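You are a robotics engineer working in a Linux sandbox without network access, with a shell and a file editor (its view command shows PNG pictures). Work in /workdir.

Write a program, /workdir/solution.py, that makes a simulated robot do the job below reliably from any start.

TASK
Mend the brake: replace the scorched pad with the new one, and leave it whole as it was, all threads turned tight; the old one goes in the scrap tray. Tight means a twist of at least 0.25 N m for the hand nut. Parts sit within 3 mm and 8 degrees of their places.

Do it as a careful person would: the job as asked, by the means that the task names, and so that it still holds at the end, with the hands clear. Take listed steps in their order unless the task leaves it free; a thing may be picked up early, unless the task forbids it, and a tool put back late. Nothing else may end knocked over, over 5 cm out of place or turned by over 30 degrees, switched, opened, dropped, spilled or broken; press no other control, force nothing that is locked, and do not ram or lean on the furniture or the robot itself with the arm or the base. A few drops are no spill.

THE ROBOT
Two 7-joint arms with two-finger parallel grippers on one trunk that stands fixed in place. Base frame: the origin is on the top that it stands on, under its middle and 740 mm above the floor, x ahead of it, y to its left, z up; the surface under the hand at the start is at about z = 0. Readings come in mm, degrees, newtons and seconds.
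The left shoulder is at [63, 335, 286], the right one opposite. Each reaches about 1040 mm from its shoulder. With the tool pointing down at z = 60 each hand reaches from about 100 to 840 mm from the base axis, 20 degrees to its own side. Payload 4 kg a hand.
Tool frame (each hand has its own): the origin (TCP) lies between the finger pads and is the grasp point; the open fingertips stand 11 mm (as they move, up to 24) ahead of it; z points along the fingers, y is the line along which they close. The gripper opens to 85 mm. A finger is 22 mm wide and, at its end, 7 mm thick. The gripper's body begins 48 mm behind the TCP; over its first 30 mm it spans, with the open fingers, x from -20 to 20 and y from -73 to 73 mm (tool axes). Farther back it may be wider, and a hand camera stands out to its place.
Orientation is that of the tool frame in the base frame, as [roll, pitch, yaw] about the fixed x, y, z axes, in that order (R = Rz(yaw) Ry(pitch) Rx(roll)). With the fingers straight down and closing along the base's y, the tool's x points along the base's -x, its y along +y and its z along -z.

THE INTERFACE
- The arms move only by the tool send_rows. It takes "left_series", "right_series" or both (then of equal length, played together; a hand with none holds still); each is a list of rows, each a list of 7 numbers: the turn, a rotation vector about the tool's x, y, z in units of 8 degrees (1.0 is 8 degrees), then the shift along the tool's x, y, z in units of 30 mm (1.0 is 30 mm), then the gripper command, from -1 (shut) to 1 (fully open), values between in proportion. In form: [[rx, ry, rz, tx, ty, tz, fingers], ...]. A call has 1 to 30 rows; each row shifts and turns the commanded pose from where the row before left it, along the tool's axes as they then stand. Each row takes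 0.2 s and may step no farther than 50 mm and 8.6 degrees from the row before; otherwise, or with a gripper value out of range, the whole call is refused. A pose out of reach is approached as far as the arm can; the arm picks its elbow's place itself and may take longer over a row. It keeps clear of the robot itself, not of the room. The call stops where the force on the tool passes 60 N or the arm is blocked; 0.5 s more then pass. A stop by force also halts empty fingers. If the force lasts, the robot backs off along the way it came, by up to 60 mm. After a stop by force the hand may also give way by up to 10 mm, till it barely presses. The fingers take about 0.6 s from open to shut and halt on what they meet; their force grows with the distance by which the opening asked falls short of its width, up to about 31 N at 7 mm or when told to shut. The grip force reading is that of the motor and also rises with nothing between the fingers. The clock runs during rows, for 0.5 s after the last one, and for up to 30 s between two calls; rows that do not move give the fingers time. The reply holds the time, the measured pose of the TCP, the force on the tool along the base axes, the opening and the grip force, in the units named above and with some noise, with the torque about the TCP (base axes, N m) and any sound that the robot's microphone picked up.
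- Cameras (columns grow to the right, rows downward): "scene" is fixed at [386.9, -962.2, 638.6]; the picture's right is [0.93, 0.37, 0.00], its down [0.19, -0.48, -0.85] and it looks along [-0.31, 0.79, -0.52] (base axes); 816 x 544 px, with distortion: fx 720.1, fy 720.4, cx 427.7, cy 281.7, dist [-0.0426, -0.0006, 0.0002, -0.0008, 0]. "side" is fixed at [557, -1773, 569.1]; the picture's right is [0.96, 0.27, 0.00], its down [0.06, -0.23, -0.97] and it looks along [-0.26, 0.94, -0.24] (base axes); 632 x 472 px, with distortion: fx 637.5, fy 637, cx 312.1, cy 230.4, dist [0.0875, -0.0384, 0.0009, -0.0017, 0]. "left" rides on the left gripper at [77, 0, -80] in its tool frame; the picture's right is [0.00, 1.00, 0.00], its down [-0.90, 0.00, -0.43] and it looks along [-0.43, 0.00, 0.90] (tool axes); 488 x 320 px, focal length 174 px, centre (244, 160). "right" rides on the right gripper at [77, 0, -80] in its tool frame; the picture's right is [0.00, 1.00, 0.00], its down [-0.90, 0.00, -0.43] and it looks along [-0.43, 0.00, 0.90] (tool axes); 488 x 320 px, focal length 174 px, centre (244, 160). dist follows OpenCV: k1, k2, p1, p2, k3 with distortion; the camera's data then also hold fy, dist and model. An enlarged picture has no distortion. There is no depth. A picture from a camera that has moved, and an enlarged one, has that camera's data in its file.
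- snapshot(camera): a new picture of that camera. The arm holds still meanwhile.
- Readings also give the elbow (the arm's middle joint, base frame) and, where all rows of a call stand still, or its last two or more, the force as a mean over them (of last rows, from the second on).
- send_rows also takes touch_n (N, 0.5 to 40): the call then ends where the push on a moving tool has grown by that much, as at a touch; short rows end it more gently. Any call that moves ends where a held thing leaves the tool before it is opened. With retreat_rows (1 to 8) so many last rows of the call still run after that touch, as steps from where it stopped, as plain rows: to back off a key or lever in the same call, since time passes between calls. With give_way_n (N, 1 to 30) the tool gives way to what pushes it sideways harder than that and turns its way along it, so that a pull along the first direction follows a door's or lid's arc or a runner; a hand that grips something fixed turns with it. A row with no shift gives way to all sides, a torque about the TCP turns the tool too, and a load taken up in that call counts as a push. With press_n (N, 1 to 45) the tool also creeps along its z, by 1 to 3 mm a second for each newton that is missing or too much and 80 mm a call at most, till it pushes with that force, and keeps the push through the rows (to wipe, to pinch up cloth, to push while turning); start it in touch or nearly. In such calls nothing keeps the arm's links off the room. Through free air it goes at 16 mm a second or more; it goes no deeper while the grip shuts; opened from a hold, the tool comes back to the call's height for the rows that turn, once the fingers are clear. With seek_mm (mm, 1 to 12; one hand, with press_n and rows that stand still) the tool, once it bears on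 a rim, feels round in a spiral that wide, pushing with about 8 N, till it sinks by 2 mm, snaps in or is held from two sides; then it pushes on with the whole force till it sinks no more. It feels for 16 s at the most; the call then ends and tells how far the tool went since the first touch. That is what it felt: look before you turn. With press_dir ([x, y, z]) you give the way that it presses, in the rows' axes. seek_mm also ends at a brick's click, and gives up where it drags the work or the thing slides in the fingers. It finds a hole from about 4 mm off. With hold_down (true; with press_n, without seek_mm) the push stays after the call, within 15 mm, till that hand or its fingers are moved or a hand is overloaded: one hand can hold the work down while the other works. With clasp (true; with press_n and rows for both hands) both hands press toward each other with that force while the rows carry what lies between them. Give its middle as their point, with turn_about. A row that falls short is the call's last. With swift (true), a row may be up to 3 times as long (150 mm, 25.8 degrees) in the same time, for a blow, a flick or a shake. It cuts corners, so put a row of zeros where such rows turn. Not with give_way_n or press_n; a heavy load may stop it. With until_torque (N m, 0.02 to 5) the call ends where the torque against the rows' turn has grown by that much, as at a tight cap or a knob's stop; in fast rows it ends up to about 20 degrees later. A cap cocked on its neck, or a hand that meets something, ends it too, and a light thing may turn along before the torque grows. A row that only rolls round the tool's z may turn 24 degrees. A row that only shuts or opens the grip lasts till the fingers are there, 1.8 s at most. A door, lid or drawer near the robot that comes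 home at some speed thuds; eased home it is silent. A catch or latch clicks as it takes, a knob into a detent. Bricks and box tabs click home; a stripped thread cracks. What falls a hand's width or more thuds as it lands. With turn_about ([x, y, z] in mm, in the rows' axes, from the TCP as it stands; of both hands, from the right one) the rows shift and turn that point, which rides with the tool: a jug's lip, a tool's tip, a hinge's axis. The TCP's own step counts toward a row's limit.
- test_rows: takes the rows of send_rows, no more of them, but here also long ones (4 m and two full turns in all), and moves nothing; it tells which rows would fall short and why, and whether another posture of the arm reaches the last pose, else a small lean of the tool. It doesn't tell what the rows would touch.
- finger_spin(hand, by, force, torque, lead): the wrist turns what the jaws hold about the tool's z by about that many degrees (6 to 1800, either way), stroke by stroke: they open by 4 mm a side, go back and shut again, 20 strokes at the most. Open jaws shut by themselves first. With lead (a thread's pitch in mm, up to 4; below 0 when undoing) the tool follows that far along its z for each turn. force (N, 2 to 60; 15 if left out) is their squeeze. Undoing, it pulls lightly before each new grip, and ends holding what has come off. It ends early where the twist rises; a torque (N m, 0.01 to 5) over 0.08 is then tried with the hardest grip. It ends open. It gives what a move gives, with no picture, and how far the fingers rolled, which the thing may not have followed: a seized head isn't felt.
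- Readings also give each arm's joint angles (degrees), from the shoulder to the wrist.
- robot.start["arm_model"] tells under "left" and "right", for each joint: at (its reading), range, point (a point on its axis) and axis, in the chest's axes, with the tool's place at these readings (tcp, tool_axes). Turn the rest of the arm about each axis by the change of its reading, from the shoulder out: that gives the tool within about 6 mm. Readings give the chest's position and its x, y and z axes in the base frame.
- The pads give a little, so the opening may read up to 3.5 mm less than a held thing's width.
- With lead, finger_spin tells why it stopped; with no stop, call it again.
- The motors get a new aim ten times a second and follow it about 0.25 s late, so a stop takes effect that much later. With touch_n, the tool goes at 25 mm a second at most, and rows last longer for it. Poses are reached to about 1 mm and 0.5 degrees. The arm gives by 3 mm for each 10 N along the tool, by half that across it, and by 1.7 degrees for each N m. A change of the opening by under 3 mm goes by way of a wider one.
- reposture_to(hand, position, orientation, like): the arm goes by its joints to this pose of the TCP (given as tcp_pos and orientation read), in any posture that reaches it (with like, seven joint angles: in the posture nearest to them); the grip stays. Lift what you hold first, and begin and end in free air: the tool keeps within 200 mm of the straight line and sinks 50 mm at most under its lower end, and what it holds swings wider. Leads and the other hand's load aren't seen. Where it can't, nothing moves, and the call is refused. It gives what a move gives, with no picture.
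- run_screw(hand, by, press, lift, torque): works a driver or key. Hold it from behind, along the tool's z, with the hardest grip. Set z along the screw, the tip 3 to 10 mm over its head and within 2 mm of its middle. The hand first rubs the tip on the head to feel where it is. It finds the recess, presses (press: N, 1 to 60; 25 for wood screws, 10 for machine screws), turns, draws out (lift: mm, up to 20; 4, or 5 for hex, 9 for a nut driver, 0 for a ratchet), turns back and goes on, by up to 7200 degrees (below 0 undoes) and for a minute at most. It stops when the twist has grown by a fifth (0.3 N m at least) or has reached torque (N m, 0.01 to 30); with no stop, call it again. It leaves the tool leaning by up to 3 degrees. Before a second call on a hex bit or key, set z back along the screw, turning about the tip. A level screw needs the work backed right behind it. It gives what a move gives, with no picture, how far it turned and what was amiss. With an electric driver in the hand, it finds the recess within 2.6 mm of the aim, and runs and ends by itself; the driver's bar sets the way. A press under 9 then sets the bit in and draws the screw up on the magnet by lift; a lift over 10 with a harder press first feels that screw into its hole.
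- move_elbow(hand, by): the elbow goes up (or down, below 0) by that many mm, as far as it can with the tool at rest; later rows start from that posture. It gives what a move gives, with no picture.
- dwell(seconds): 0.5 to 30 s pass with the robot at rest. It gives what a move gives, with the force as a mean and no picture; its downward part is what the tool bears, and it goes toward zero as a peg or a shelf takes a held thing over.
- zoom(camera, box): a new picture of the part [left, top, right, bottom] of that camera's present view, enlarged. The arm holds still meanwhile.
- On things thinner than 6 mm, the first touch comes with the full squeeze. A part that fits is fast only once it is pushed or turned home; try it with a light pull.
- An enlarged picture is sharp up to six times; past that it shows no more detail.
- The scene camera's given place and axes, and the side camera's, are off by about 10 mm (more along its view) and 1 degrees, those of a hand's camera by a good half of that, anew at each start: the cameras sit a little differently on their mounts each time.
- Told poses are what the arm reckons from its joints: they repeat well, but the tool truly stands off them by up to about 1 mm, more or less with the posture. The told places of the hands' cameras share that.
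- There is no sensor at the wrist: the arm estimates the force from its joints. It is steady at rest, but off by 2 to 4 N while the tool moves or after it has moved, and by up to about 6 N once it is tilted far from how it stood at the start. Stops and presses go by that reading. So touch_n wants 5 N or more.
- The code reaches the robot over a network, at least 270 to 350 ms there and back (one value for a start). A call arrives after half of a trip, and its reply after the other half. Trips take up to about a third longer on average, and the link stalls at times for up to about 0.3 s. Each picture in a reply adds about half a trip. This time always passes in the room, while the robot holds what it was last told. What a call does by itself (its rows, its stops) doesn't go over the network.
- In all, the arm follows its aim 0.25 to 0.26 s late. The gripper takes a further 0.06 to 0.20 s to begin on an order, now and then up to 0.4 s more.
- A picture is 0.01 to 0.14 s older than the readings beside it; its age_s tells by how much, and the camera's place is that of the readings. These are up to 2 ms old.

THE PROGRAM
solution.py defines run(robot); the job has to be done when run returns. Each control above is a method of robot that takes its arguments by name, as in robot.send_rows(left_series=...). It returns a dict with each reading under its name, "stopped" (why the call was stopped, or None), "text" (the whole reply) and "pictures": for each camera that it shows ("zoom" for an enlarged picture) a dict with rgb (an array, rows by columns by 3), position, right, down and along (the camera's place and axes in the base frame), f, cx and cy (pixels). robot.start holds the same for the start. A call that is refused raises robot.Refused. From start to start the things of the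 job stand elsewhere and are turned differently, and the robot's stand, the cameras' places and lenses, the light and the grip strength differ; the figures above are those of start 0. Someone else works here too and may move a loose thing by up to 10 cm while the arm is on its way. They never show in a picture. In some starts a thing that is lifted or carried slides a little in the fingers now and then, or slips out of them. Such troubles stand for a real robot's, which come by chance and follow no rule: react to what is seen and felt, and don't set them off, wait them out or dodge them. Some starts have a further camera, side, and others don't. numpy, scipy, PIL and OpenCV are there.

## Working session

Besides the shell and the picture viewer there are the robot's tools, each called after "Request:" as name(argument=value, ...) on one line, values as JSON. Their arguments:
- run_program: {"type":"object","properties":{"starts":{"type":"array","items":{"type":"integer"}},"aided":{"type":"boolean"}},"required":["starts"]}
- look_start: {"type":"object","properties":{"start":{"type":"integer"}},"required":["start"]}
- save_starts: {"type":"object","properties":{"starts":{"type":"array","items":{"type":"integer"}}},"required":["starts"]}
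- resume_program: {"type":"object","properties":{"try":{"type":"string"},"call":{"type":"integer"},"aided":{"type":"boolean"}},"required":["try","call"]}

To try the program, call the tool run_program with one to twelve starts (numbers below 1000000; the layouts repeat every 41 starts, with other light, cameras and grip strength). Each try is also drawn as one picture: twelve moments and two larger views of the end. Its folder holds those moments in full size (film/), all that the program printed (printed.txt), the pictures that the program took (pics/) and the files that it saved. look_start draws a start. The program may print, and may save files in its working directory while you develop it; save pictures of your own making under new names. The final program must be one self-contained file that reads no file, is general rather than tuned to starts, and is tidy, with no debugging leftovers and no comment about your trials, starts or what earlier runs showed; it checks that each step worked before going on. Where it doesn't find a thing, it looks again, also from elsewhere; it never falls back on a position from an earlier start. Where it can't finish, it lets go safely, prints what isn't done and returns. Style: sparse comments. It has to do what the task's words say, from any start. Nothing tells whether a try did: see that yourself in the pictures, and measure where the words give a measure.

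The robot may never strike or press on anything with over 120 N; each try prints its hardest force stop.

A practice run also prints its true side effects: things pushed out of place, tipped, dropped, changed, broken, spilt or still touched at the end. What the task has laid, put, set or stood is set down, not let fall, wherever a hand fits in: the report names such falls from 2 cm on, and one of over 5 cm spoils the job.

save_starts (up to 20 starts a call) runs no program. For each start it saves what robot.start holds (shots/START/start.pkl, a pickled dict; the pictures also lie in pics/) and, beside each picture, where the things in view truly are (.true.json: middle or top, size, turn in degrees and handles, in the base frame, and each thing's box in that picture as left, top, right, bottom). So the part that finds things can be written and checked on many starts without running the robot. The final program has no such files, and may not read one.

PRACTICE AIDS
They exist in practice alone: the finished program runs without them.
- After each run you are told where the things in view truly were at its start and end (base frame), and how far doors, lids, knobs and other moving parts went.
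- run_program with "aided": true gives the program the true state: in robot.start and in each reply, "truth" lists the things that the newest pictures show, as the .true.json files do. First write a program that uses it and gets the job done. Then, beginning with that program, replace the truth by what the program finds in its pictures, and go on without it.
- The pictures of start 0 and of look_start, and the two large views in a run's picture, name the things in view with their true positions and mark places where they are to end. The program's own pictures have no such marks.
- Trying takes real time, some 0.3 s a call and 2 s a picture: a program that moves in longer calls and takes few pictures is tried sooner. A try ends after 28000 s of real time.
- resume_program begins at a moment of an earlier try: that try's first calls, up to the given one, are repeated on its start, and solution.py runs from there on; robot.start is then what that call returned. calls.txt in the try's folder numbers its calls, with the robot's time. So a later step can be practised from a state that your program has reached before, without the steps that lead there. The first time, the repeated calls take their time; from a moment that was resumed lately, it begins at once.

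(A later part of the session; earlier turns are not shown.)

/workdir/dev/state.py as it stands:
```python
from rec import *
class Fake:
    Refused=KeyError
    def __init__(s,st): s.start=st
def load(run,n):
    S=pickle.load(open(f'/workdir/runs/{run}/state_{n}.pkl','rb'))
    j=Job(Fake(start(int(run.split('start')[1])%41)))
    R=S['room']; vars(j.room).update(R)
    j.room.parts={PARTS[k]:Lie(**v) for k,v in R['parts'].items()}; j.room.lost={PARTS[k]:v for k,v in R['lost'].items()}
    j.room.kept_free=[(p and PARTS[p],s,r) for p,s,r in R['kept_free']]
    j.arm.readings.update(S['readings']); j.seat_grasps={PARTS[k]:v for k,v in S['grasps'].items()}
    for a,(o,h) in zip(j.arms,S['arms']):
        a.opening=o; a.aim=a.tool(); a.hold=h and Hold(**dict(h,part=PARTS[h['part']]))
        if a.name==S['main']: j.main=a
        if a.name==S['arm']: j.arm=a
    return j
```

```bash
cd /workdir; dev/L 036_start7 76 88 200| grep -v "test:"; echo; dev/L 036_start7 140 172 200 | grep -v "test:"; echo; dev/L 036_start0 100 120 200 | grep -v "test:";  dev/L 036_start0 196 218 200 | grep -v "test:"; grep "\] room" runs/036_start{0,5,7}/log.txt
```

```text
[76 202] send r 13 [211.0, 283.0, 129.7] [179.9 -0.2 106.3] F [0.3, 1.7, -0.5] w 41.30 
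[77 204] send r 4 [211.3, 283.4, 137.5] [179.9 -0.2 106.2] F [-0.4, 1.9, 1.1] w 41.30 
[77 204] HOLD right hand nut [-0.1 -0. 18.7] 0.00 41.30
[78 205] send r 1 [211.0, 284.5, 153.1] [179.7 -0.5 106.2] F [1.3, 1.9, 0.0] w 41.30 
[80 209] send r 7 [310.7, 183.1, 67.2] [179.8 -0.1 104.8] F [-0.6, 1.5, -1.0] w 41.30 
[81 212] send r 14 {'touch_n': 7} [310.7, 183.1, 35.6] [179.8 -0.1 104.8] F [1.8, 2.6, -0.7] w 41.30 ["stopped in row 11 (right hand): touch
[81 212] felt 13.70 21.90 hand nut [310.8 183.1 16.9]
[82 213] send r 3 [311.0, 183.3, 65.5] [179.8 -0.1 104.8] F [2.1, 3.3, -1.2] w 41.30 
[82 213] PRINT Setback: the hand nut does not come to rest there.
[84 216] send r 3 [371.5, 242.6, 65.5] [180. 0. 104.8] F [1.9, 1.4, 0.3] w 41.30 
[85 219] send r 13 {'touch_n': 7} [371.8, 242.9, 35.6] [180. 0. 104.8] F [0.9, 2.9, 0.0] w 41.30 ["stopped in row 10 (right hand): touch
[85 219] felt 13.70 21.90 hand nut [371.8 242.8 16.9]
[86 221] send r 1 [371.1, 243.1, 35.6] [180. 0. 104.8] F [-0.3, 2.9, -0.9] w 57.30 
[87 222] send r 3 [370.9, 242.8, 65.8] [180. 0. 104.8] F [1.0, 2.4, -0.2] w 57.30 

[143 337] send r 1 [147.9, 192.1, 105.0] [-179.9 3. -4.4] F [-0.3, 2.2, 0.3] w 0.00 
[143 337] DROP scorched pad [146.4 192.3 81. ]
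[144 338] send r 1 [148.0, 191.7, 105.4] [-179.9 3. -4.4] F [1.0, 2.3, -0.6] w 38.70 
[144 338] PRINT Setback: the scorched pad slipped out of the fingers.
[146 341] send r 6 [186.7, 192.6, 300.8] [179.8 -0.1 -0.3] F [0.6, 2.2, -1.7] w 38.70 
[147 341] vote 1 [array([ 48., -30.]), array([186., 84.])]
[149 346] send r 15 [7.1, -109.9, 190.7] [179.8 0. -30. ] F [0.6, 1.3, 1.1] w 38.70 
[152 353] send r 22 [166.8, -190.7, 250.5] [179.8 0.6 30.1] F [-0.5, 2.6, 1.5] w 38.70 EL 303 18 268 
[153 353] tumbled scorched pad 1653 -> 0 met 0.35 0.51 0.28 0.27 0.26 0.38 0.18 0.35 true ([64.0, 316.0, 14.0], 90, 75.0)
[155 358] send r 8 [185.3, 4.3, 190.7] [-180. 0.3 30. ] F [-1.3, 2.4, -0.4] w 38.70 
[158 361] send r 9 [106.0, 44.2, 190.0] [179.9 0.3 90.1] F [-0.2, 1.8, 0.6] w 38.70 
[159 361] tumbled scorched pad 5678 -> 0 met 0.37 0.42 0.28 0.26 0.37 0.43 0.28 0.26 true ([64.0, 316.0, 14.0], 90, 75.0)
[161 365] send r 3 [66.5, 112.6, 189.1] [179.9 0.4 90. ] F [0.7, 3.0, 0.8] w 38.70 
[164 370] send r 17 [66.1, 72.6, 190.1] [179.9 -0.1 -30.2] F [1.3, 2.0, -0.6] w 38.70 
[165 370] tumbled scorched pad 5725 -> 0 met 0.39 0.28 0.16 0.18 0.10 0.18 0.38 0.29 true ([64.0, 316.0, 14.0], 90, 75.0)
[167 375] send r 4 [131.6, 203.4, 189.7] [179.9 -0.1 -0.1] F [-1.5, 2.5, -1.6] w 38.70 
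[170 379] send r 12 [211.0, 323.0, 188.9] [179.8 0.1 29.7] F [-0.8, 1.5, 0.4] w 38.70 
[171 379] tumbled scorched pad 7415 -> 0 met 0.61 1.00 0.17 0.30 0.37 0.62 0.23 0.48 true ([64.0, 316.0, 14.0], 90, 75.0)
[171 379] PRINT Setback: the scorched pad is not to be found.

[104 252] send l 1 [149.3, -182.9, 143.8] [-179.9 -0.2 7.3] F [0.2, -0.2, 0.2] w 0.00 
[104 252] DROP thrust collar [ 149.6 -182.8 124.1]
[105 253] send l 1 [149.3, -182.9, 143.8] [-179.9 -0.2 7.3] F [0.1, -0.5, 0.4] w 53.60 
[105 253] PRINT Setback: the thrust collar slipped out of the fingers.
[107 256] send l 7 [190.5, -182.0, 300.3] [179.7 0. 0.2] F [-0.8, -1.1, -0.4] w 53.60 
[108 256] vote 1 [array([174., -90.]), array([-204., -228.])]
[110 260] send l 6 [173.7, -90.6, 190.3] [179.7 -0.1 0.2] F [-0.4, -0.2, -0.5] w 53.60 
[113 264] send l 9 [53.8, -50.6, 189.9] [179.7 -0.2 -59.7] F [0.6, -1.5, -1.2] w 53.60 
[114 264] tumbled thrust collar 7545 -> 10 [173.2 -90.2 7. ] tilt 0/0 [173.1 -89.6 7.2] tilt 0/0 met 0.85 1.00 0.77 1.00 0.85 1.00 0.77 1.00 true ([173.0, -89.0, 5.0], 180, -21.0)
[114 264] STEP take_off brake spring
[115 268] move l 0 {'by': 300} [53.9, -50.7, 189.9] [179.7 -0.1 -59.6] F [0.4, -0.8, 0.2] w 53.60 ['left hand out of reach, approached as far as the arm can: row 1']
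[117 270] send l 6 [106.4, -177.9, 145.6] [179.7 -0.1 -59.6] F [0.3, 0.6, -0.1] w 49.60 
[118 273] send l 14 {'touch_n': 8.0} [106.4, -177.6, 89.6] [179.7 -0.1 -59.6] F [0.6, -0.4, 1.2] w 49.60 
[118 273] felt 89.64 -0.04 None None
[119 275] send l 1 [106.4, -177.8, 90.1] [179.7 -0.1 -59.6] F [-0.1, -0.7, 0.8] w 34.80 
[119 275] HOLD left brake spring [-0.7 -0. 17.1] 0.00 34.80
[120 279] send l 12 {'touch_n': 22} [106.2, -177.1, 145.3] [179.7 -0.1 -59.6] F [0.9, -0.9, -1.1] w 34.80 
[197 431] send l 7 [-15.7, -108.6, 64.0] [179.9 0. -74.7] F [-0.2, -0.1, 0.7] w 50.00 EL 154 214 40 
[198 431] shifted brake spring [ -14.7 -108.2 10. ] 12.00 -> [ -14.6 -108.1 10. ] tilt 0/0 met 0.64 1.00 true ([-14.0, -108.0, 10.0], 0, -60.0)
[199 432] send l 1 [-14.7, -108.3, 64.3] [179.8 -0.1 -74.7] F [-1.8, -0.2, 0.4] w 50.00 EL 154 212 40 
[200 435] send l 10 {'touch_n': 8.0} [-14.7, -108.8, 26.3] [179.8 -0.1 -74.7] F [1.1, -0.2, 2.0] w 50.00 EL 147 233 37 
[200 435] felt 26.64 -0.34 None None
[201 437] send l 1 [-14.7, -108.9, 26.6] [179.8 -0.1 -74.7] F [0.5, 0.0, 2.2] w 34.80 EL 147 233 37 
[201 437] HOLD left brake spring [-0.8 -0. 16.6] 0.00 34.80
[202 439] send l 8 {'touch_n': 22} [-15.2, -108.9, 64.1] [179.8 -0.2 -74.7] F [0.3, 0.7, -2.3] w 34.80 EL 154 213 40 
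[204 443] send l 7 [105.8, -177.6, 145.0] [179.7 0. -59.7] F [-0.1, 0.3, -1.2] w 34.80 
[205 447] send l 16 {'touch_n': 9} [105.7, -177.5, 89.7] [179.8 0. -59.7] F [1.7, 0.8, 2.8] w 34.80 ["stopped in row 16 (left hand): touch
[205 447] felt 83.60 6.10 brake spring [ 105.2 -176.8 73.1]
[206 449] send l 1 [106.6, -177.4, 89.6] [179.8 0.1 -59.7] F [0.7, -0.2, 1.9] w 49.60 
[207 451] send l 4 [106.7, -177.9, 145.8] [179.7 0. -59.7] F [-1.0, -0.6, -2.3] w 49.60 
[208 451] shifted brake spring [ 106.2 -177.2 73. ] 12.00 -> [ 105.5 -177. 73. ] tilt 0/0 met 0.57 0.89 true ([106.0, -177.0, 73.0], 0, -49.0)
[208 451] STEP put_in thrust collar
[208 451] PRINT Setback: the thrust collar is out of reach.
[210 454] send l 6 [93.2, -129.5, 299.2] [179.8 0. -59.7] F [0.4, -1.7, -0.7] w 49.60 
[211 454] vote 1 [array([174., -90.]), array([-252., -192.])]
[213 457] send l 8 [133.5, 31.3, 188.9] [179.8 0.1 -29.9] F [0.7, -0.1, 2.7] w 49.60 EL 185 54 165 
[216 462] send l 17 [93.2, 30.1, 189.3] [-179.7 -0.1 -150.1] F [0.9, -1.0, -0.5] w 49.60 EL 195 44 125 
[217 462] tumbled thrust collar 7724 -> 10 [172.7 -91.3 6.4] tilt 0/0 [172.7 -91.2 6.5] tilt 0/0 met 0.83 1.00 0.74 1.00 0.83 1.00 0.74 1.00 true ([173.0, -89.0, 5.0], 180, -21.0)
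[217 462] PRINT Setback: the thrust collar is out of reach.
runs/036_start0/log.txt:[24 32] room [ 104.3 -176.7  -45.4] leaflet [327.2  -1.2 -38.7] reach [587.5 402.3 586.8 232.2]
runs/036_start5/log.txt:[24 34] room [ 210.9 -281.6  -45.2] leaflet [ 343.  -120.5  -36. ] reach [585.4 464.5 585.6 234.3]
runs/036_start7/log.txt:[26 39] room [209.6 283.6 224.9] leaflet [ 465.1   91.7 -147.4] reach [584.1 455.4 589.2 231.5]
```

View /workdir/runs/036_start7/film.png

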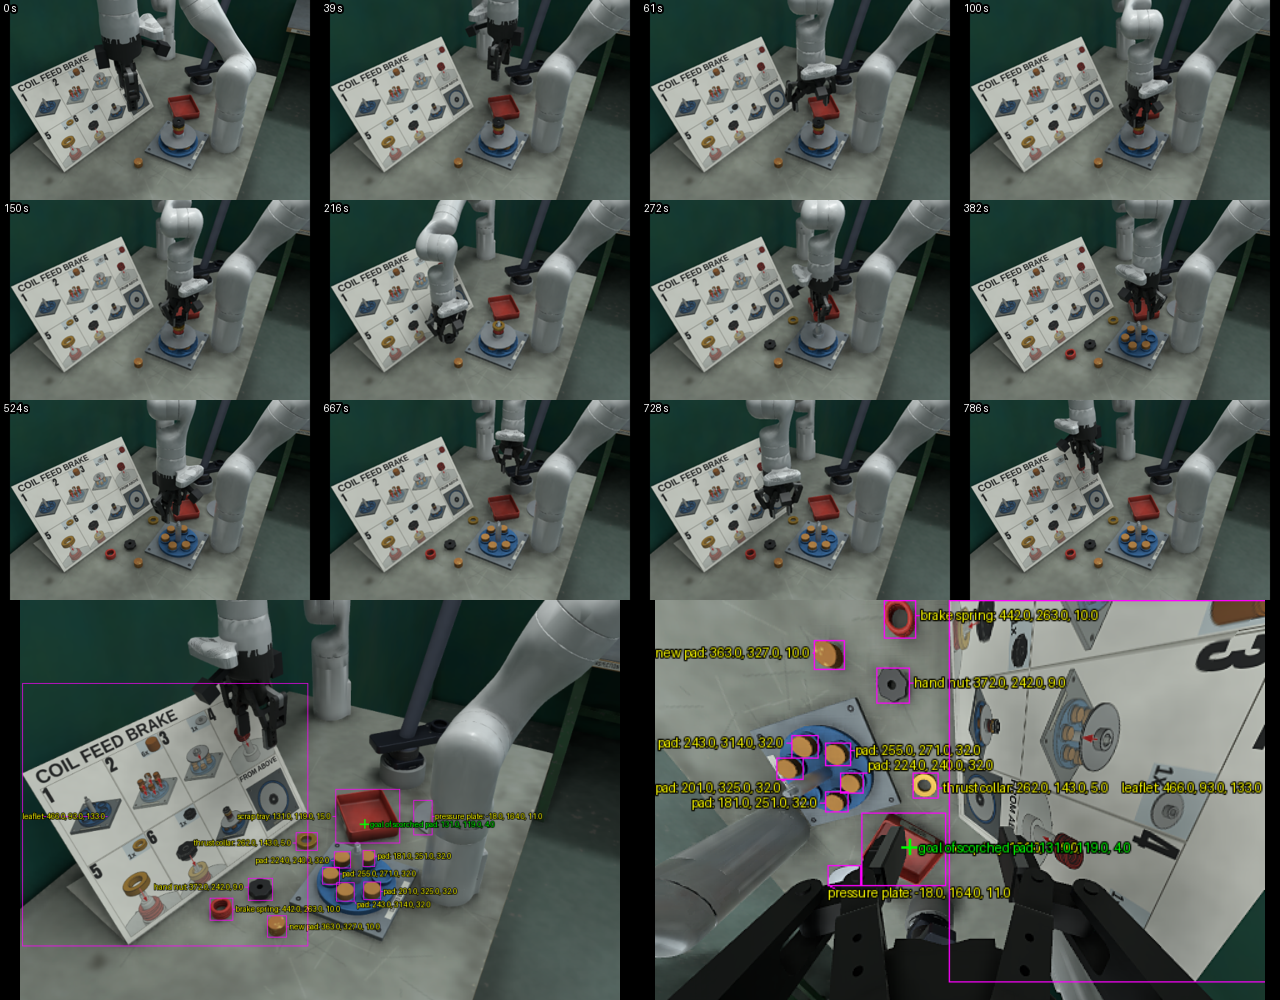

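```bash
cd /workdir/dev && cat t_r.py terms.py; python t_r.py 036_start0 208 "thrust collar" 2>&1 | tail -30; cd ..; dev/L 036_start5 116 130 200 | grep -v "test:\|send"; dev/L 036_start5 196 300 220 | grep -v "test:\|send\|align\|vote"
```

```text
from terms import *
import sys
j=load(sys.argv[1],int(sys.argv[2])); part=PARTS[sys.argv[3]]
m=j.room.lost[part]; print(m, j.room.leaflet, j.room.brake, j.room.shoulders)
for a in j.arms:
    g=grasps(part,[m],HEADINGS,LEANS)
    for name,rise in (('up',HOVER),('none',0)):
        s=a.spare(g,rise,part.opening,[part,'arm'])
        for i in np.argsort(-s)[:4]: print(a.name,name,g[i],s[i].round(1),terms(a,g[i],part.opening,[part,'arm']))
from state import *
import sol
def terms(a,pose,opening,skip,floor=0.):
    real=np.min; got=[]
    class NP:
        def __getattr__(s,k): return getattr(np,k)
        def min(s,x,*a,**k): got.append(x); return real(x,*a,**k)
    sol.np=NP()
    try: a.clearance(np.array([pose]),hand_balls(opening),skip,floor)
    finally: sol.np=np
    names='around own bench base1 base2 sway near far bend flip twist'.split()
    g=[x for x in got if isinstance(x,list) and len(x) in(4,5) and np.ndim(x[0])==2 and np.shape(x[0])[1]>30][-1]
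    r=np.r_[hand_balls(opening)[:,3],np.full(7,50.)]
    return ' '.join('%s %.0f'%(n,v[0]) for n,v in zip(names,got[-1]) if v[0]<30)+' | '+' '.join('%s %.0f#%d'%(n,(x[0]-r).min(),(x[0]-r).argmin()) for n,x in zip('things wall mast base arm'.split(),g) if (x[0]-r).min()<30)
[173.2 -90.2   5. ] [327.2  -1.2 -38.7] [ 106.2 -177.2  -45.4] [array([ 59.9, 330.1, 285.7]), array([  59.9, -329.9,  285.7])]
left up [168.6 -98.2  25.5  60.   24. ] -1.5 around -2 twist 23 | things -2#22 base 19#6
left up [ 174.9  -83.8   25.7 -105.    18. ] -1.9 around -2 flip 11 | things -2#31
left up [169.2 -97.1  25.6  60.   21. ] -2.0 around -2 twist 24 | things -2#22
left up [ 175.2  -82.6   25.6 -105.    21. ] -2.0 around -2 flip 2 | things -2#28
left none [168.6 -98.2  25.5  60.   24. ] -1.5 around -2 twist 23 | things -2#22 base 19#6
left none [ 174.9  -83.8   25.7 -105.    18. ] -1.9 around -2 flip 11 | things -2#31
left none [169.2 -97.1  25.6  60.   21. ] -2.0 around -2 twist 24 | things -2#22
left none [ 175.2  -82.6   25.6 -105.    21. ] -2.0 around -2 flip 2 | things -2#28
right up [174.  -87.1  25.4  75.   -9. ] -3.1 around -3 | things -3#20
right up [173.7 -88.2  25.2  75.   -6. ] -3.4 around -3 | things -3#20
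right up [ 173.7  -88.2   25.2 -105.     6. ] -3.4 around -3 twist -3 | things -3#31
right up [ 174.   -87.1   25.4 -105.     9. ] -3.4 around -3 twist -3 | things -3#31
right none [174.  -87.1  25.4  75.   -9. ] -3.1 around -3 | things -3#20
right none [173.7 -88.2  25.2  75.   -6. ] -3.4 around -3 | things -3#20
right none [ 173.7  -88.2   25.2 -105.     6. ] -3.4 around -3 twist -3 | things -3#31
right none [ 174.   -87.1   25.4 -105.     9. ] -3.4 around -3 twist -3 | things -3#31
[118 284] MOVED scrap tray [370.0, -511.0, 15.0] [382.0, -518.0, 15.0] last seen 113
[118 284] DROP pressure plate [ 212.4 -281.5 219.4]
[119 286] PRINT Setback: the pressure plate slipped out of the fingers.
[122 288] vote 1 []
[128 297] tumbled pressure plate 9965 -> 0 met 0.34 0.55 0.15 0.22 0.39 0.46 0.12 0.21 true ([281.0, -515.0, 15.0], 165, 15.0)
[128 297] PRINT Setback: the pressure plate is not to be found.
[197 430] tumbled pressure plate 9965 -> 0 met 0.29 0.18 0.25 0.46 0.24 0.16 0.24 0.35 true ([281.0, -515.0, 15.0], 165, 15.0)
[197 430] PRINT Setback: the pressure plate is not to be found.
[208 450] tumbled pressure plate 6138 -> 5 [ 276. -516.8 29.1] tilt 15/-163 [ 276. -516.9 29.1] tilt 15/-163 met 0.46 0.97 0.46 0.97 0.39 0.94 0.40 0.95 true ([281.0, -515.0, 15.0], 165, 15.0)
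[208 450] STEP find_scorched_pad
[211 456] STEP scrap
[214 462] felt 56.13 -0.33 None None
[215 464] HOLD left scorched pad [-0.3 0. 24. ] 0.00 28.10
[235 481] PRINT Setback: the scrap tray is not in sight.
[238 505] felt 20.00 14.20 scorched pad [ -18.9 -102.9 10.2]
[241 508] shifted scorched pad [ -18.9 -102.9 10. ] 20 -> [ -18.6 -101.7 10. ] tilt 0/0 met 0.68 1.00 true ([-19.0, -103.0, 10.0], 0, 134.0)
[244 510] shifted scorched pad [ -18.6 -101.7 10. ] 12.00 -> [ -18.5 -101.9 10. ] tilt 0/0 met 0.72 1.00 true ([-19.0, -103.0, 10.0], 0, 134.0)
[246 515] felt 34.10 -0.70 None None
[247 516] HOLD left scorched pad [ 0.3 -0. 23.8] -3.00 28.10
[255 535] felt 20.70 19.10 scorched pad [ 381.3 -486. 19.1]
[258 538] shifted scorched pad [ 381.3 -486. 14. ] 20 -> [ 382. -484.9 14. ] tilt 0/0 met 0.76 1.00 true ([381.0, -486.0, 14.0], 0, 150.0)
[258 538] STEP put_in new pad
[261 541] shifted new pad [ 269.4 -398.9 10. ] 12.00 -> [ 270.6 -400.7 10. ] tilt 0/0 met 0.67 1.00 true ([270.0, -402.0, 10.0], 0, 105.0)
[263 545] felt 33.61 -0.31 None None
[264 547] HOLD left new pad [-0. -0. 23.7] 12.00 28.10
[268 561] felt 19.20 14.30 new pad [ -38.1 -152.9 10.3]
[271 563] shifted new pad [ -38.1 -152.9 10. ] 20 -> [ -38.1 -152.8 10. ] tilt 0/0 met 0.71 0.99 true ([-39.0, -154.0, 10.0], 0, 60.0)
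[272 566] move l 0 {'by': 300} [-35.4, -148.2, 71.1] [ 179.8 -12. -119.8] F [0.4, -0.4, -1.1] w 39.60 EL 198 262 42 ['left hand out of reach, approached as far as the arm can: row 1']
[275 567] shifted new pad [ -38.1 -152.8 10. ] 12.00 -> [ -37.9 -152.7 10. ] tilt 0/0 met 0.69 0.98 true ([-39.0, -154.0, 10.0], 0, 60.0)
[277 572] felt 34.13 -0.83 None None
[278 573] HOLD left new pad [-0.6 -0. 23.8] -0.00 28.10
[283 589] felt 49.80 5.70 new pad [ 200.9 -325. 31.7]
[288 596] shifted new pad [ 200.8 -324.3 32. ] 12.00 -> [ 200.8 -323.9 32. ] tilt 0/0 met 0.77 1.00 true ([201.0, -325.0, 32.0], 0, -118.0)
[288 596] STEP put_in pressure plate
[292 607] shifted pressure plate [ 276. -516.8 25.5] 12.00 -> None met 0.33 0.82 true ([281.0, -515.0, 15.0], 165, 15.0)
[292 607] PRINT Setback: the pressure plate is not where it should be.
```

```bash
cd /workdir && dev/L 036_start29 230 350 200 | grep -v "test:\|send\|align\|vote\|move"; echo;  dev/L 036_start9 146 162 200 | grep -v "test:\|align\|vote\|move"
```

```text
[231 490] DROP hand nut [ 340.9 -277.6 130.1]
[232 492] PRINT Setback: the hand nut slipped out of the fingers.
[241 504] tumbled hand nut 5824 -> 4 [ 486.5 -289.8 13.4] tilt 177/84 [ 487. -289.7 10.7] tilt 176/169 met 0.71 1.00 0.53 1.00 0.56 1.00 0.61 1.00 true ([487.0, -289.0, 9.0], 180, 135.0)
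[244 515] shifted hand nut [ 486.5 -289.8 9. ] 12.00 -> [ 488. -289.4 9. ] tilt 180/84 met 0.64 0.98 true ([487.0, -289.0, 9.0], 180, 135.0)
[246 519] felt 22.08 -0.18 None None
[247 520] HOLD left hand nut [ 1.5 0. 17.8] 144.00 41.10
[248 523] SWUNG 1 of 20 [ 97.6 -147.3 28.4 165. 60. ]
[248 523] SWUNG 2 of 22 [ 68.2 -183.1 66.4 -180. 60. ]
[248 523] SWUNG 2 of 19 [ 126. -131.2 66.4 -210. 60. ]
[251 534] felt 4.75 25.75 hand nut [ 63.4 -182.3 20.7]
[263 551] tumbled hand nut 4831 -> 2 [ 62.9 -179.7 24.6] tilt 89/-1 [ 61.9 -180.1 15. ] tilt 76/1 met 0.49 0.96 0.43 0.86 0.50 0.95 0.49 0.81 true ([64.0, -180.0, 21.0], 90, 90.0)
[267 564] shifted hand nut [ 62.9 -179.7 20. ] 12.00 -> [ 58.6 -179.2 20. ] tilt 90/-1 met 0.54 0.97 true ([64.0, -180.0, 21.0], 90, 90.0)
[269 568] felt 33.08 0.12 None None
[270 570] HOLD left hand nut [ 0.2 0. 16.1] 54.00 41.50
[272 575] SWUNG 3 of 32 [ 74.7 -126.5 71.1 -195. 54. ]
[275 584] felt 4.32 17.68 hand nut [ 411. -263.4 12.7]
[287 603] tumbled hand nut 5650 -> 3 [ 405.4 -263.8 10. ] tilt 178/-73 [ 405.3 -263.8 9.9] tilt 179/-44 met 0.60 1.00 0.60 1.00 0.58 1.00 0.51 0.94 true ([405.0, -263.0, 9.0], 180, 104.0)
[291 620] shifted hand nut [ 405.4 -263.8 9. ] 12.00 -> [ 406.1 -264.4 9. ] tilt 180/-73 met 0.66 0.97 true ([405.0, -263.0, 9.0], 180, 104.0)
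[293 624] felt 22.08 0.42 None None
[294 626] HOLD left hand nut [ 1.8 0. 18. ] 144.00 41.10
[296 632] SWUNG 2 of 18 [ 86.3 -121.4 66.3 -210. 60. ]
[296 632] SWUNG 1 of 22 [ 27.9 -167.4 28.3 165. 60. ]
[296 632] SWUNG 2 of 20 [ 47.9 -137.4 66.3 -195. 60. ]
[296 632] SWUNG 3 of 20 [ 117.9 -147.4 94.2 -195. 60. ]
[296 632] SWUNG 1 of 17 [ 115.3 -130.8 30. 150. 52. ]
[296 632] SWUNG 1 of 19 [ 85.3 -130.8 30. 150. 52. ]
[299 641] felt 4.67 24.73 hand nut [ 43.1 -122.5 19.8]
[311 661] tumbled hand nut 4805 -> 1 [ 43.9 -125.1 25.4] tilt 91/147 met 0.56 1.00 0.55 0.90 0.56 0.96 0.48 0.70 true ([42.0, -125.0, 21.0], 90, 60.0)
[314 667] shifted hand nut [ 43.9 -125.1 20. ] 12.00 -> [ 40.8 -124.5 20. ] tilt 90/147 met 0.59 1.00 true ([42.0, -125.0, 21.0], 90, 60.0)
[316 672] felt 35.97 -0.17 None None
[317 674] HOLD left hand nut [-0.4 0. 16. ] -81.00 42.20
[321 684] felt 6.25 21.75 hand nut [ 111.6 -142.8 16.7]
[322 685] MOVED hand nut [113.0, -143.0, 16.0] [124.0, -147.0, 9.0] last seen 321
[332 699] tumbled hand nut 5100 -> 7 [ 123.3 -147.6 11.9] tilt 0/0 [ 123.2 -147.5 12. ] tilt 0/0 met 0.65 1.00 0.65 0.99 0.64 1.00 0.73 1.00 true ([124.0, -147.0, 9.0], 0, 26.0)
[332 699] PRINT Setback: the hand nut cannot be brought within reach.
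[335 705] shifted hand nut [ 123.3 -147.6 9. ] 12.00 -> [ 123.9 -147. 9. ] tilt 0/0 met 0.68 1.00 true ([124.0, -147.0, 9.0], 0, 26.0)
[337 710] felt 25.17 -0.37 None None
[338 712] HOLD left hand nut [ 0.4 -0. 16.3] -0.00 41.10
[343 725] felt 121.30 5.60 hand nut [ 211.8 -282.9 110.6]

[146 313] send l 5 [309.7, -442.4, 80.2] [-179.8 -21.2 -60.3] F [0.5, 1.0, 0.6] w 39.70 
[147 313] shifted new pad [ 314.1 -448. 17.8] 12.00 -> [ 316.8 -454.6 17.8] tilt 0/0 met 0.53 1.00 true ([316.0, -453.0, 10.0], 0, -156.0)
[148 314] send l 1 [312.4, -446.0, 76.4] [-179.8 -20.9 -60.2] F [0.0, 1.6, -0.7] w 39.70 
[149 317] send l 10 {'touch_n': 8.0} [312.3, -446.6, 39.4] [-179.8 -21. -60.3] F [-0.3, 0.6, 1.0] w 39.70 
[149 317] felt 40.37 -0.97 None None
[150 319] send l 1 [312.3, -446.5, 39.3] [-179.8 -21. -60.2] F [-0.5, 0.0, 0.2] w 27.60 
[150 319] HOLD left new pad [ 1. 0. 23.4] 21.00 27.60
[151 321] send l 8 {'touch_n': 22} [312.0, -446.4, 77.8] [-179.8 -20.9 -60.3] F [0.4, 0.3, -2.1] w 27.60 
[153 326] send l 10 [254.0, -131.9, 68.6] [180. -21.3 -0.2] F [-0.3, -0.6, 0.5] w 27.60 
[154 328] send l 13 {'touch_n': 7} [254.2, -132.4, 39.0] [-180. -21.2 -0.3] F [-1.0, 0.5, 1.7] w 27.60 EL 199 360 57 ["stopped in row 9 (left hand): touch
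[154 328] felt 17.46 21.54 new pad [ 263.5 -132.4 17.6]
[155 330] send l 3 [253.3, -133.4, 70.1] [179.9 -21.2 -0.3] F [-0.2, 0.2, -2.1] w 27.60 
[155 330] PRINT Setback: the new pad does not come to rest there.
[158 335] send l 6 [433.0, -253.7, 70.1] [179.9 -21.3 -0.3] F [-0.2, 1.4, -0.7] w 27.60 
[159 338] send l 14 {'touch_n': 7} [433.3, -253.9, 39.3] [179.9 -21.2 -0.3] F [-0.5, -0.1, 1.9] w 27.60 ["stopped in row 10 (left hand): touch
[159 338] felt 17.46 21.84 new pad [ 442.6 -254. 17.9]
[160 339] send l 1 [433.3, -253.9, 39.1] [180. -21.2 -0.3] F [-0.4, -0.2, 1.4] w 39.70 
[161 340] send l 3 [432.8, -253.5, 69.7] [179.9 -21.2 -0.3] F [-0.8, 0.8, -1.1] w 39.70 
[162 340] shifted new pad [ 442.6 -254. 10. ] 20 -> [ 439.6 -254. 10. ] tilt 0/0 met 0.63 1.00 true ([441.0, -254.0, 10.0], 0, -97.0)
```

```bash
cd /workdir && ls && cat build.sh && cat dev/faults.py && wc -l src/*.py
```

```text
__pycache__
build.sh
dev
mont.py
pics
res.sh
runs
shots
solution.py
src
src_019
src_033
start0
tab.py
#!/bin/bash
# build.sh: with the development tail (faults from dev/faults.py); build.sh final: without
cd /workdir
if [ "$1" = final ]; then cat src/[a-y]_*.py > solution.py
else cat src/[a-z]_*.py > solution.py; python - <<'P'
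import pickle,numpy as np
F=eval(open('dev/faults.py').read())
F={tuple(int(round(v)) for v in pickle.load(open(f'shots/{s}/start.pkl','rb'))['right_tcp_pos'][:2]):f for s,f in F.items()}
s=open('solution.py').read().replace('__FAULTS__',repr(F)); open('solution.py','w').write(s)
P
fi
python -m py_compile solution.py && wc -l solution.py
{12: [("brake spring", 1, 4, 8), ("pressure plate", 2, 9, 0), ("hand nut", 2, 3, 0)],
 39: [("hand nut", 1, 4, 40), ("new pad", 1, 5, 24)],
 7: [("hand nut", 2, 5, -32), ("scorched pad", 1, 4, 32)],
 0: [("hand nut", 1, 3, 56), ("thrust collar", 1, 3, 40)],
 5: [("hand nut", 2, 2, 24), ("pressure plate", 1, 3, 16)],
 9: [("hand nut", 1, 2, -48), ("brake spring", 2, 6, 0)],
 14: [("hand nut", 1, 6, 0), ("hand nut", 2, 6, 0), ("hand nut", 3, 6, 0)],
 17: [("hand nut", 2, 8, 48), ("new pad", 1, 7, 0)],
 23: [("hand nut", 1, 1, 24), ("scorched pad", 1, 7, 0)],
 29: [("hand nut", 2, 4, 64), ("thrust collar", 2, 3, 0)],
 31: [("pressure plate", 1, 2, 0), ("hand nut", 2, 6, 16)],
 33: [("brake spring", 1, 0, 0), ("thrust collar", 1, 0, 0), ("hand nut", 1, 0, 0)]}
   222 src/a_model.py
   469 src/b_vision.py
   179 src/c_room.py
   428 src/d_arm.py
   222 src/e_look.py
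   459 src/f_job.py
   174 src/z_dev.py
  2153 total
```

```bash
cd /workdir && cat src/f_job.py
```

```text
# ---------------------------------------------------------------- handling

HOVER = 38.0
OVER_SHAFT = 119.0
LEANS = sorted(np.arange(-36.0, 25, 3), key=abs)
TILTS = span(40, 8)


class Handler(Lookout):
    """Picks parts up and sets them down."""

    def __init__(self, robot):
        super().__init__(robot)
        self.seat_grasps = {part: (0.0, [0.0]) for part in (*STACK, OLD_PAD)}       # heading, leans
        self.snags = {}

    def seat_headings(self, part):
        if part in STACK:
            return HEADINGS
        return (bearing(self.room.pocket - self.room.stud) + grid([0, 180], span(4, 4)).sum(1))

    def way_in(self, part, middle):
        """How far above its place a part has to be brought, and what the fingers rightly come close to."""
        if norm(at(middle) - self.room.stud) < min(part.radius, 20) + 8:
            return max(OVER_SHAFT + part.half - middle[2], 12.0), [part, "shaft"]
        for shoulder in self.room.shoulders:
            if norm(at(middle - shoulder)) < 80:
                return HOVER * (UP + 0.7 * level(bearing(middle - shoulder))), [part]
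        in_pocket = self.room.pocket is not None and norm(middle - self.room.pocket) < 3.5
        return HOVER, [part] + ["pads"] * bool(in_pocket)

    def pick(self, arm, part, leans):
        """Takes a part from where it lies; False if this arm cannot get at it."""
        room = self.room
        lie, seated = room.parts[part], room.seated(part)
        headings = self.seat_headings(part) if seated else lie.towards + HEADINGS
        leans = [lean for lean in leans if not seated or abs(lean) <= (0 if part in STACK else 12)]
        goals = grasps(part, [lie.middle], headings, leans, lie.tilt > 30)
        shallow = np.repeat([0.0, 5.0] if lie.tilt > 30 else [0.0], len(goals))
        goals = np.resize(goals, (len(shallow), 5)) + np.outer(shallow, np.eye(5)[2])
        turn, askew = righting(part, lie, goals[:, 3])
        cost = 3 * abs(goals[:, 4] + turn) + 5 * askew + 20 * shallow
        for heading in self.snags.get(part, ()):
            cost += 80 * (abs(wrap(2 * (goals[:, 3] - heading))) < 50)
        rise, skip = self.way_in(part, lie.middle)
        if not len(goals) or arm.spare(goals, rise, part.opening, [*skip, "arm"]).max() <= 0:
            return False
        self.use(arm, lie.middle)
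        goal = arm.approach(goals, cost, rise, part.opening, skip)
        if goal is None:
            arm.other.stand_aside([room.stud, lie.middle])
            goal = arm.approach(goals, cost, rise, part.opening, skip)
        if goal is None:
            return False
        if not seated:
            self.sight(part, lie)
            goal[:3] += room.parts[part].middle - lie.middle
            arm.line(raised(goal, rise))
        self.grip(part, goal, rise)
        if seated:
            self.seat_grasps[part] = goal[3], sorted(leans, key=lambda lean: abs(lean - goal[4]))
        if arm.send(arm.rows_to(raised(goal, rise), 5.0), touch_n=22):
            arm.release(part.opening)
            arm.line(raised(goal, rise))
            raise Trouble(f"the {part.name} did not come up with the hand")
        return True

    def grip(self, part, goal, rise):
        arm, lie = self.arm, self.room.parts[part]
        if arm.feel_down(goal[2], way=rise if np.ndim(rise) else UP) < 4:
            arm.set_fingers(SHUT)
            if arm.width > 8 if lie.tilt else abs(arm.width - part.width) < 4:
                arm.take_hold(part, lie)
                return
            arm.set_fingers(part.opening)
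        self.snags.setdefault(part, []).append(goal[3])
        self.room.lose(part, lie.middle)
        arm.line(raised(goal, rise))
        raise Trouble(f"the fingers did not get hold of the {part.name}")

    def take(self, part):
        """Takes a part with whichever hand gets at it."""
        for arm in (self.main, self.main.other):
            if self.pick(arm, part, LEANS):
                return
        self.room.lose(part, self.room.parts[part].middle)
        raise Trouble(f"the {part.name} is out of reach")

    def fetch(self, arm, part, leans):
        """Gets a part into this hand, by way of a better place if need be."""
        for _ in range(4):
            lie = self.room.parts[part]
            if (part is OLD_PAD or not lie.tilt) and self.pick(arm, part, leans):
                return
            self.room.kept_free.append((None, lie.middle, 0.0))
            self.take(part)
            self.set_aside(arm, leans[0])
        raise Trouble(f"the {part.name} cannot be brought within reach")

    def parking(self, part, near, taker, lean):
        """Free spots that the arm in use reaches and where the taker can grip the part again, with their costs."""
        spots, cost = self.room.free_spots(part, near)
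        cost = cost + taker.detour(spots)
        order, good = np.argsort(cost), []

        def spare(arm, some, leans):
            goals = grasps(part, spots[some], HEADINGS[::2], leans)
            skip = [part] if arm is self.arm else [part, "arm"]
            return arm.spare(goals, HOVER, part.opening, skip).reshape(len(some), -1).max(1)

        for some in np.array_split(order, len(order) // 60 + 1) if len(order) else ():
            least = spare(taker, some, [lean])
            if self.arm is not taker:
                cost[some] += self.arm.detour(spots[some])
                least = np.minimum(least, spare(self.arm, some, [0.0]))
            good += [(cost[i] + 2 * max(20 - s, 0), i) for i, s in zip(some, least) if s > 5]
            if len(good) > 80:
                break
        if not good:
            raise Trouble(f"there is no room for the {part.name}")
        cost, index = zip(*sorted(good)[:80])
        return spots[list(index)], np.array(cost)

    def carry(self, middles, cost, rise):
        """Brings the held part over the best of these places, as upright as can be; None if there is no way."""
        hold = self.arm.hold
        goals = hold.poses(middles, HEADINGS, np.clip(hold.lean, -36, 60) + TILTS)
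        cost = np.repeat(cost, len(goals) // len(middles)) + 0.2 * hold.part.radius * abs(goals[:, 4] - hold.lean)
        return self.arm.approach(goals, cost, rise)

    def lay_down(self, goal, rise, floor=0.0):
        """Lowers the held part till it rests, lets go and looks at it."""
        arm, hold = self.arm, self.arm.hold
        # a leaning part may right itself in the fingers
        beyond = 14 + hold.part.standoff(goal[4] - hold.lean) - hold.part.half
        early = arm.feel_down(goal[2] - beyond, 7) - beyond
        spot = at(arm.held_middle(), floor + hold.part.half)
        if not 3 - beyond < early < (18 if hold.doubtful else 7):
            hold.doubtful = True
            self.room.kept_free.append((None, spot, 20.0))
            arm.line(raised(goal, rise))
            raise Trouble(f"the {hold.part.name} does not come to rest there")
        arm.release(hold.part.opening)
        arm.line(raised(goal, rise))
        if hold.part is NUT and hold.doubtful:      # one view does not tell which way up it is
            self.find(NUT)
        else:
            self.sight(hold.part, Lie(spot), 20)

    def set_aside(self, taker, lean=0.0):
        part = self.arm.hold.part
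        for near in (self.room.stud, at(self.arm.held_middle())):
            goal = self.carry(*self.parking(part, near, taker, lean), HOVER)
            if goal is not None:
                self.lay_down(goal, HOVER)
                return
        raise Trouble(f"there is no way to set the {part.name} down")

    def start_afresh(self):
        """Empties the hand and finds what is lost."""
        if self.arm.hold:
            self.set_aside(self.arm)
        elif self.arm.opening == SHUT:
            self.arm.set_fingers(NUT.opening)
        for part in list(self.room.lost):
            self.find(part)

    def let_go(self):
        arm = self.arm
        if arm.hold:
            arm.feel_down(0.0)
            arm.release(arm.hold.part.opening)
        arm.set_fingers(max(arm.opening, NUT.opening))
        arm.rise(max(LOW - arm.pose()[2], 0.0))


# ---------------------------------------------------------------- the job

TIGHT = 0.6
LOOSE = THREAD_START - 1.2      # a nut above this may be off its thread
PULL = 6.0
TRIES = 10


class Job(Handler):
    # ---- the nut

    @property
    def nut_height(self):
        return self.room.parts[NUT].middle[2]

    def nut_on_stud(self):
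        lie = self.room.parts[NUT]
        return not lie.tilt and norm(at(lie.middle) - self.room.stud) < 5

    def nut_poses(self, headings):
        return grasps(NUT, [at(self.room.brake, self.nut_height)], headings, [0.0])

    def swing(self):
        """The headings between which the hand can turn the nut."""
        headings = bearing(self.room.stud - self.main.shoulder) + span(150, 5)
        spare = self.main.spare(grasps(NUT, [self.room.seat(NUT)], headings, [0.0]), 45, NUT.opening, [NUT, "shaft"])
        for count in range(31, 8, -2):
            worst = np.lib.stride_tricks.sliding_window_view(spare, count).min(1)
            merit = np.minimum(worst, 25) - 0.1 * abs(np.arange(len(worst)) - len(worst) / 2)
            if worst.max() > (8 if count > 19 else 2):
                first = np.where(worst > 2, merit, -99).argmax()
                return headings[first], headings[first + count - 1]
        raise Trouble("there is no room to turn the nut")

    def angle_to(self, heading):
        """How far the hand has to turn to get to this heading, the way that its wrist can."""
        out = bearing(self.room.stud - self.main.shoulder)
        return wrap(heading - out) - wrap(self.main.pose(self.main.aim)[3] - out)

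    def reach_nut(self, first, last):
        arm = self.main
        self.use(arm)
        goals = self.nut_poses(np.linspace(first, last, 10))
        goal = arm.go(goals, abs(goals[:, 3] - first), 45, NUT.opening, [NUT, "shaft"])
        if arm.feel_down(goal[2]) > 4:
            arm.line(raised(goal, 45))
            self.room.lose(NUT, self.room.parts[NUT].middle)
            raise Trouble("the fingers do not get round the hand nut")

    def return_stroke(self, heading):
        arm = self.main
        arm.opening = NUT.opening
        rows = [arm.row()] + arm.rows_to(self.nut_poses([arm.pose(arm.aim)[3]])[0])
        arm.send(rows + arm.rows_round(self.angle_to(heading), 0.0))
        arm.mend_drift()

    def stroke(self, heading, push=0.0, **options):
        """Grips the nut and turns it to the heading; gives how far it turned and how the call ended."""
        arm, angle = self.main, self.angle_to(heading)
        arm.opening = SHUT
        rows = [arm.row()] + [arm.row(shift=(0, 0, push))] * bool(push) + arm.rows_round(angle, PITCH * angle / 360)
        ended = arm.send(rows, **options)
        if abs(arm.width - NUT.width) > 4:
            raise Trouble("the fingers are not round the hand nut")
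        return angle - self.angle_to(heading), ended

    def nut_turned(self, angle):
        self.room.parts[NUT] = Lie(at(self.room.brake, min(self.nut_height + PITCH * angle / 360, THREAD_START)))

    def nut_lifts_off(self):
        """Pulls lightly. A nut that follows is taken up off the stud."""
        arm, height = self.main, self.main.pose()[2]
        arm.send([arm.row(shift=(0, 0, arm.aim[1][2] - height - PULL))] + [arm.row()] * 3)
        if arm.pose()[2] - height < 0.55 * PULL:
            return False
        arm.take_hold(NUT, Lie(arm.pose()[:3] + (THREAD_START - height) * UP))
        arm.rise(OVER_SHAFT + NUT.half - THREAD_START - PULL)
        return True

    def unscrew(self):
        low, high = self.swing()
        self.reach_nut(low, high)
        left_to_turn = 360 * (max(THREAD_START - self.nut_height, 0) / PITCH + 3)
        while left_to_turn > 0:
            self.return_stroke(low)
            angle, ended = self.stroke(high)
            if angle < 20:
                raise Trouble("the hand cannot turn the nut")
            left_to_turn -= angle
            self.nut_turned(angle)
            if ended:
                high = low + angle - 8
            if self.nut_height > LOOSE and self.nut_lifts_off():
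                return
        raise Trouble("the nut does not come off")

    def start_thread(self, low, high):
        arm = self.main
        if self.nut_on_stud():
            self.reach_nut(high, low + 30)
        else:
            self.fetch(arm, NUT, [0.0])
            headings = np.linspace(low + 30, high, 8)
            self.lower_onto(NUT, at(self.room.brake, THREAD_START), headings, high - headings, 5)
            arm.hold, self.room.parts[NUT] = None, Lie(at(self.room.brake, THREAD_START))
        angle, _ = self.stroke(low, push=4.0)
        if self.nut_lifts_off():
            arm.hold.doubtful = True
            raise Trouble("the nut has not caught the thread")
        self.nut_turned(angle)

    def screw_down(self, low, high):
        arm = self.main
        if self.nut_on_stud() and self.nut_height < LOOSE:
            self.reach_nut(high, low)
        else:
            self.start_thread(low, high)
        stalls = 0
        while self.nut_height > NUT.seat - 2:
            self.return_stroke(high)
            angle, ended = self.stroke(low, until_torque=0.4)
            self.nut_turned(angle)
            if ended and self.nut_height < NUT.seat + 2.5:
                break
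            stalls += bool(ended)
            if ended == "short":
                low = high + min(angle + 8, -30)
            if stalls > 3:
                arm.set_fingers(NUT.opening)
                self.unscrew()
                raise Trouble("the nut binds before it is home")

    def tighten(self):
        arm, (low, high) = self.main, self.swing()
        self.screw_down(low, high)
        for _ in range(16):
            self.return_stroke((low + high) / 2)
            arm.readings.update(self.robot.finger_spin(hand=arm.name, by=60, force=40, torque=TIGHT, lead=PITCH))
            arm.aim, arm.opening = arm.tool(), max(arm.width, NUT.width + 8)
            if "rose to the torque" in (arm.readings["stopped"] or ""):
                break
        else:
            raise Trouble("the nut does not get tight")
        arm.rise(45)
        self.sight(NUT, Lie(self.room.seat(NUT)))
        if not self.room.seated(NUT):
            raise Trouble("the nut is tight but not home")

    # ---- the other parts

    def make_room(self):
        spots, _ = self.parking(PLATE, self.room.stud, self.main, 0.0)
        self.room.kept_free.append((PLATE, spots[0], PLATE.radius))

    def find_new_pad(self):
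        if NEW_PAD not in self.room.parts:
            self.room.lose(NEW_PAD, self.room.stud)
            self.find(NEW_PAD)

    def take_off(self, part):
        if not self.room.on_brake(part):
            return
        if part is NUT and self.nut_on_stud():
            self.unscrew()
        else:
            self.take(part)
        self.set_aside(self.main)
        self.room.kept_free = [entry for entry in self.room.kept_free if entry[0] is not part]

    def over_tray(self):
        """Brings the held part over the tray, wherever that now stands; None if this arm has no way there."""
        room, rise = self.room, HOVER + TRAY_RIM
        for _ in range(3):
            tray = room.tray
            spots = in_base(grid(span(24, 12), span(12, 12), [TRAY_FLOOR + OLD_PAD.half]), tray)
            crowded = room.gap(spots, ["tray"]) < OLD_PAD.radius + 2
            goal = self.carry(spots, 0.6 * norm(spots - spots.mean(0)) + 500 * crowded, rise)
            if goal is None:
                return None
            self.views = [self.of_bench(self.arm.look())]
            self.find_tray()
            self.views, self.viewpoints = [], []
            still_over = norm(raised(goal, rise)[:3] - self.arm.pose()[:3]) < 12
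            if still_over and norm(at(room.tray - tray)) < 12 and abs(wrap(2 * (room.tray[2] - tray[2]))) < 20:
                return goal
        raise Trouble("the scrap tray does not stay put")

    def scrap(self):
        for arm in (self.main, self.main.other):
            if self.room.in_tray(OLD_PAD):
                return
            self.fetch(arm, OLD_PAD, LEANS)
            goal = self.over_tray()
            if goal is None:
                self.set_aside(arm.other)
            else:
                self.lay_down(goal, HOVER + TRAY_RIM, TRAY_FLOOR)
        if not self.room.in_tray(OLD_PAD):
            raise Trouble("the scorched pad is not in the tray")

    def lower_onto(self, part, middle, headings, cost, slack):
        """Brings the held part down to its place, feeling for the way in; gives the pose above it."""
        arm = self.main
        rise, skip = self.way_in(part, middle)
        goal = arm.go(arm.hold.poses([middle], headings, [arm.hold.lean]), cost, rise, skip=skip)
        early = arm.feel_down(goal[2] - 6, 9) - 6
        if early > slack / 4:
            arm.seek(5 if part is NEW_PAD else 7)
            early = arm.feel_down(goal[2] - 6, 9) - 6
        if early > slack:
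            arm.rise(rise - early)
            raise Trouble(f"the {part.name} does not go into its place")
        return raised(goal, rise)

    def put_in(self, part):
        arm, room = self.main, self.room
        if room.seated(part):
            return
        heading, leans = self.seat_grasps[OLD_PAD if part is NEW_PAD else part]
        self.fetch(arm, part, leans[:1])
        headings = self.seat_headings(part)
        try:
            hover = self.lower_onto(part, room.seat(part), headings, 0.3 * abs(wrap(headings - heading)), 7)
        except NoWay:
            leans.append(leans.pop(0))
            raise
        home = arm.held_middle()[2] < part.seat + 3
        arm.release(part.opening)
        arm.rise(hover[2] - arm.pose()[2])
        if part is NEW_PAD:
            self.overlook(room.pocket, NEAR)
        if home:
            self.sight(part, Lie(room.seat(part)))
        else:
            self.find(part)
        if not room.seated(part):
            raise Trouble(f"the {part.name} does not sit in its place")

    def check_tray(self):
        lie = self.room.parts[OLD_PAD]
        if self.overlook(lie.middle, LOW):
            self.tray_in([self.of_bench(self.arm.look())])
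            self.sight(OLD_PAD, lie)
        self.scrap()

    def steps(self):
        return ([("find the brake", self.survey), ("find the scrap tray", self.find_tray),
                 ("find the new pad", self.find_new_pad), ("find room for the parts", self.make_room),
                 ("centre on the nut", self.centre_on_nut)]
                + [(f"take off the {part.name}", self.take_off, part) for part in STACK[::-1]]
                + [("pick out the scorched pad", self.find_scorched_pad), ("put it in the scrap tray", self.scrap)]
                + [(f"put in the {part.name}", self.put_in, part) for part in (NEW_PAD, *STACK[:-1])]
                + [("screw the hand nut tight", self.tighten), ("check the scrap tray", self.check_tray),
                   ("move the hand clear", self.let_go)])

    def achieve(self, step, *args):
        """Tries a step till it has worked; tells whether it has."""
        for _ in range(TRIES):
            try:
                self.start_afresh()
                step(*args)
                self.just_found, self.viewpoints = set(), []
                return True
            except Exception as trouble:
                print(f"Setback: {trouble}.")
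        return False


def run(robot):
    job = Job(robot)
    steps = job.steps()
    while steps and job.achieve(*steps[0][1:]):
        del steps[0]
    if not steps:
        print("The brake is mended.")
        return
    print("Not done:", "; ".join(name for name, *_ in steps))
    try:
        job.let_go()
    except (Trouble, robot.Refused) as trouble:
        print(f"The hand is not clear: {trouble}.")
```

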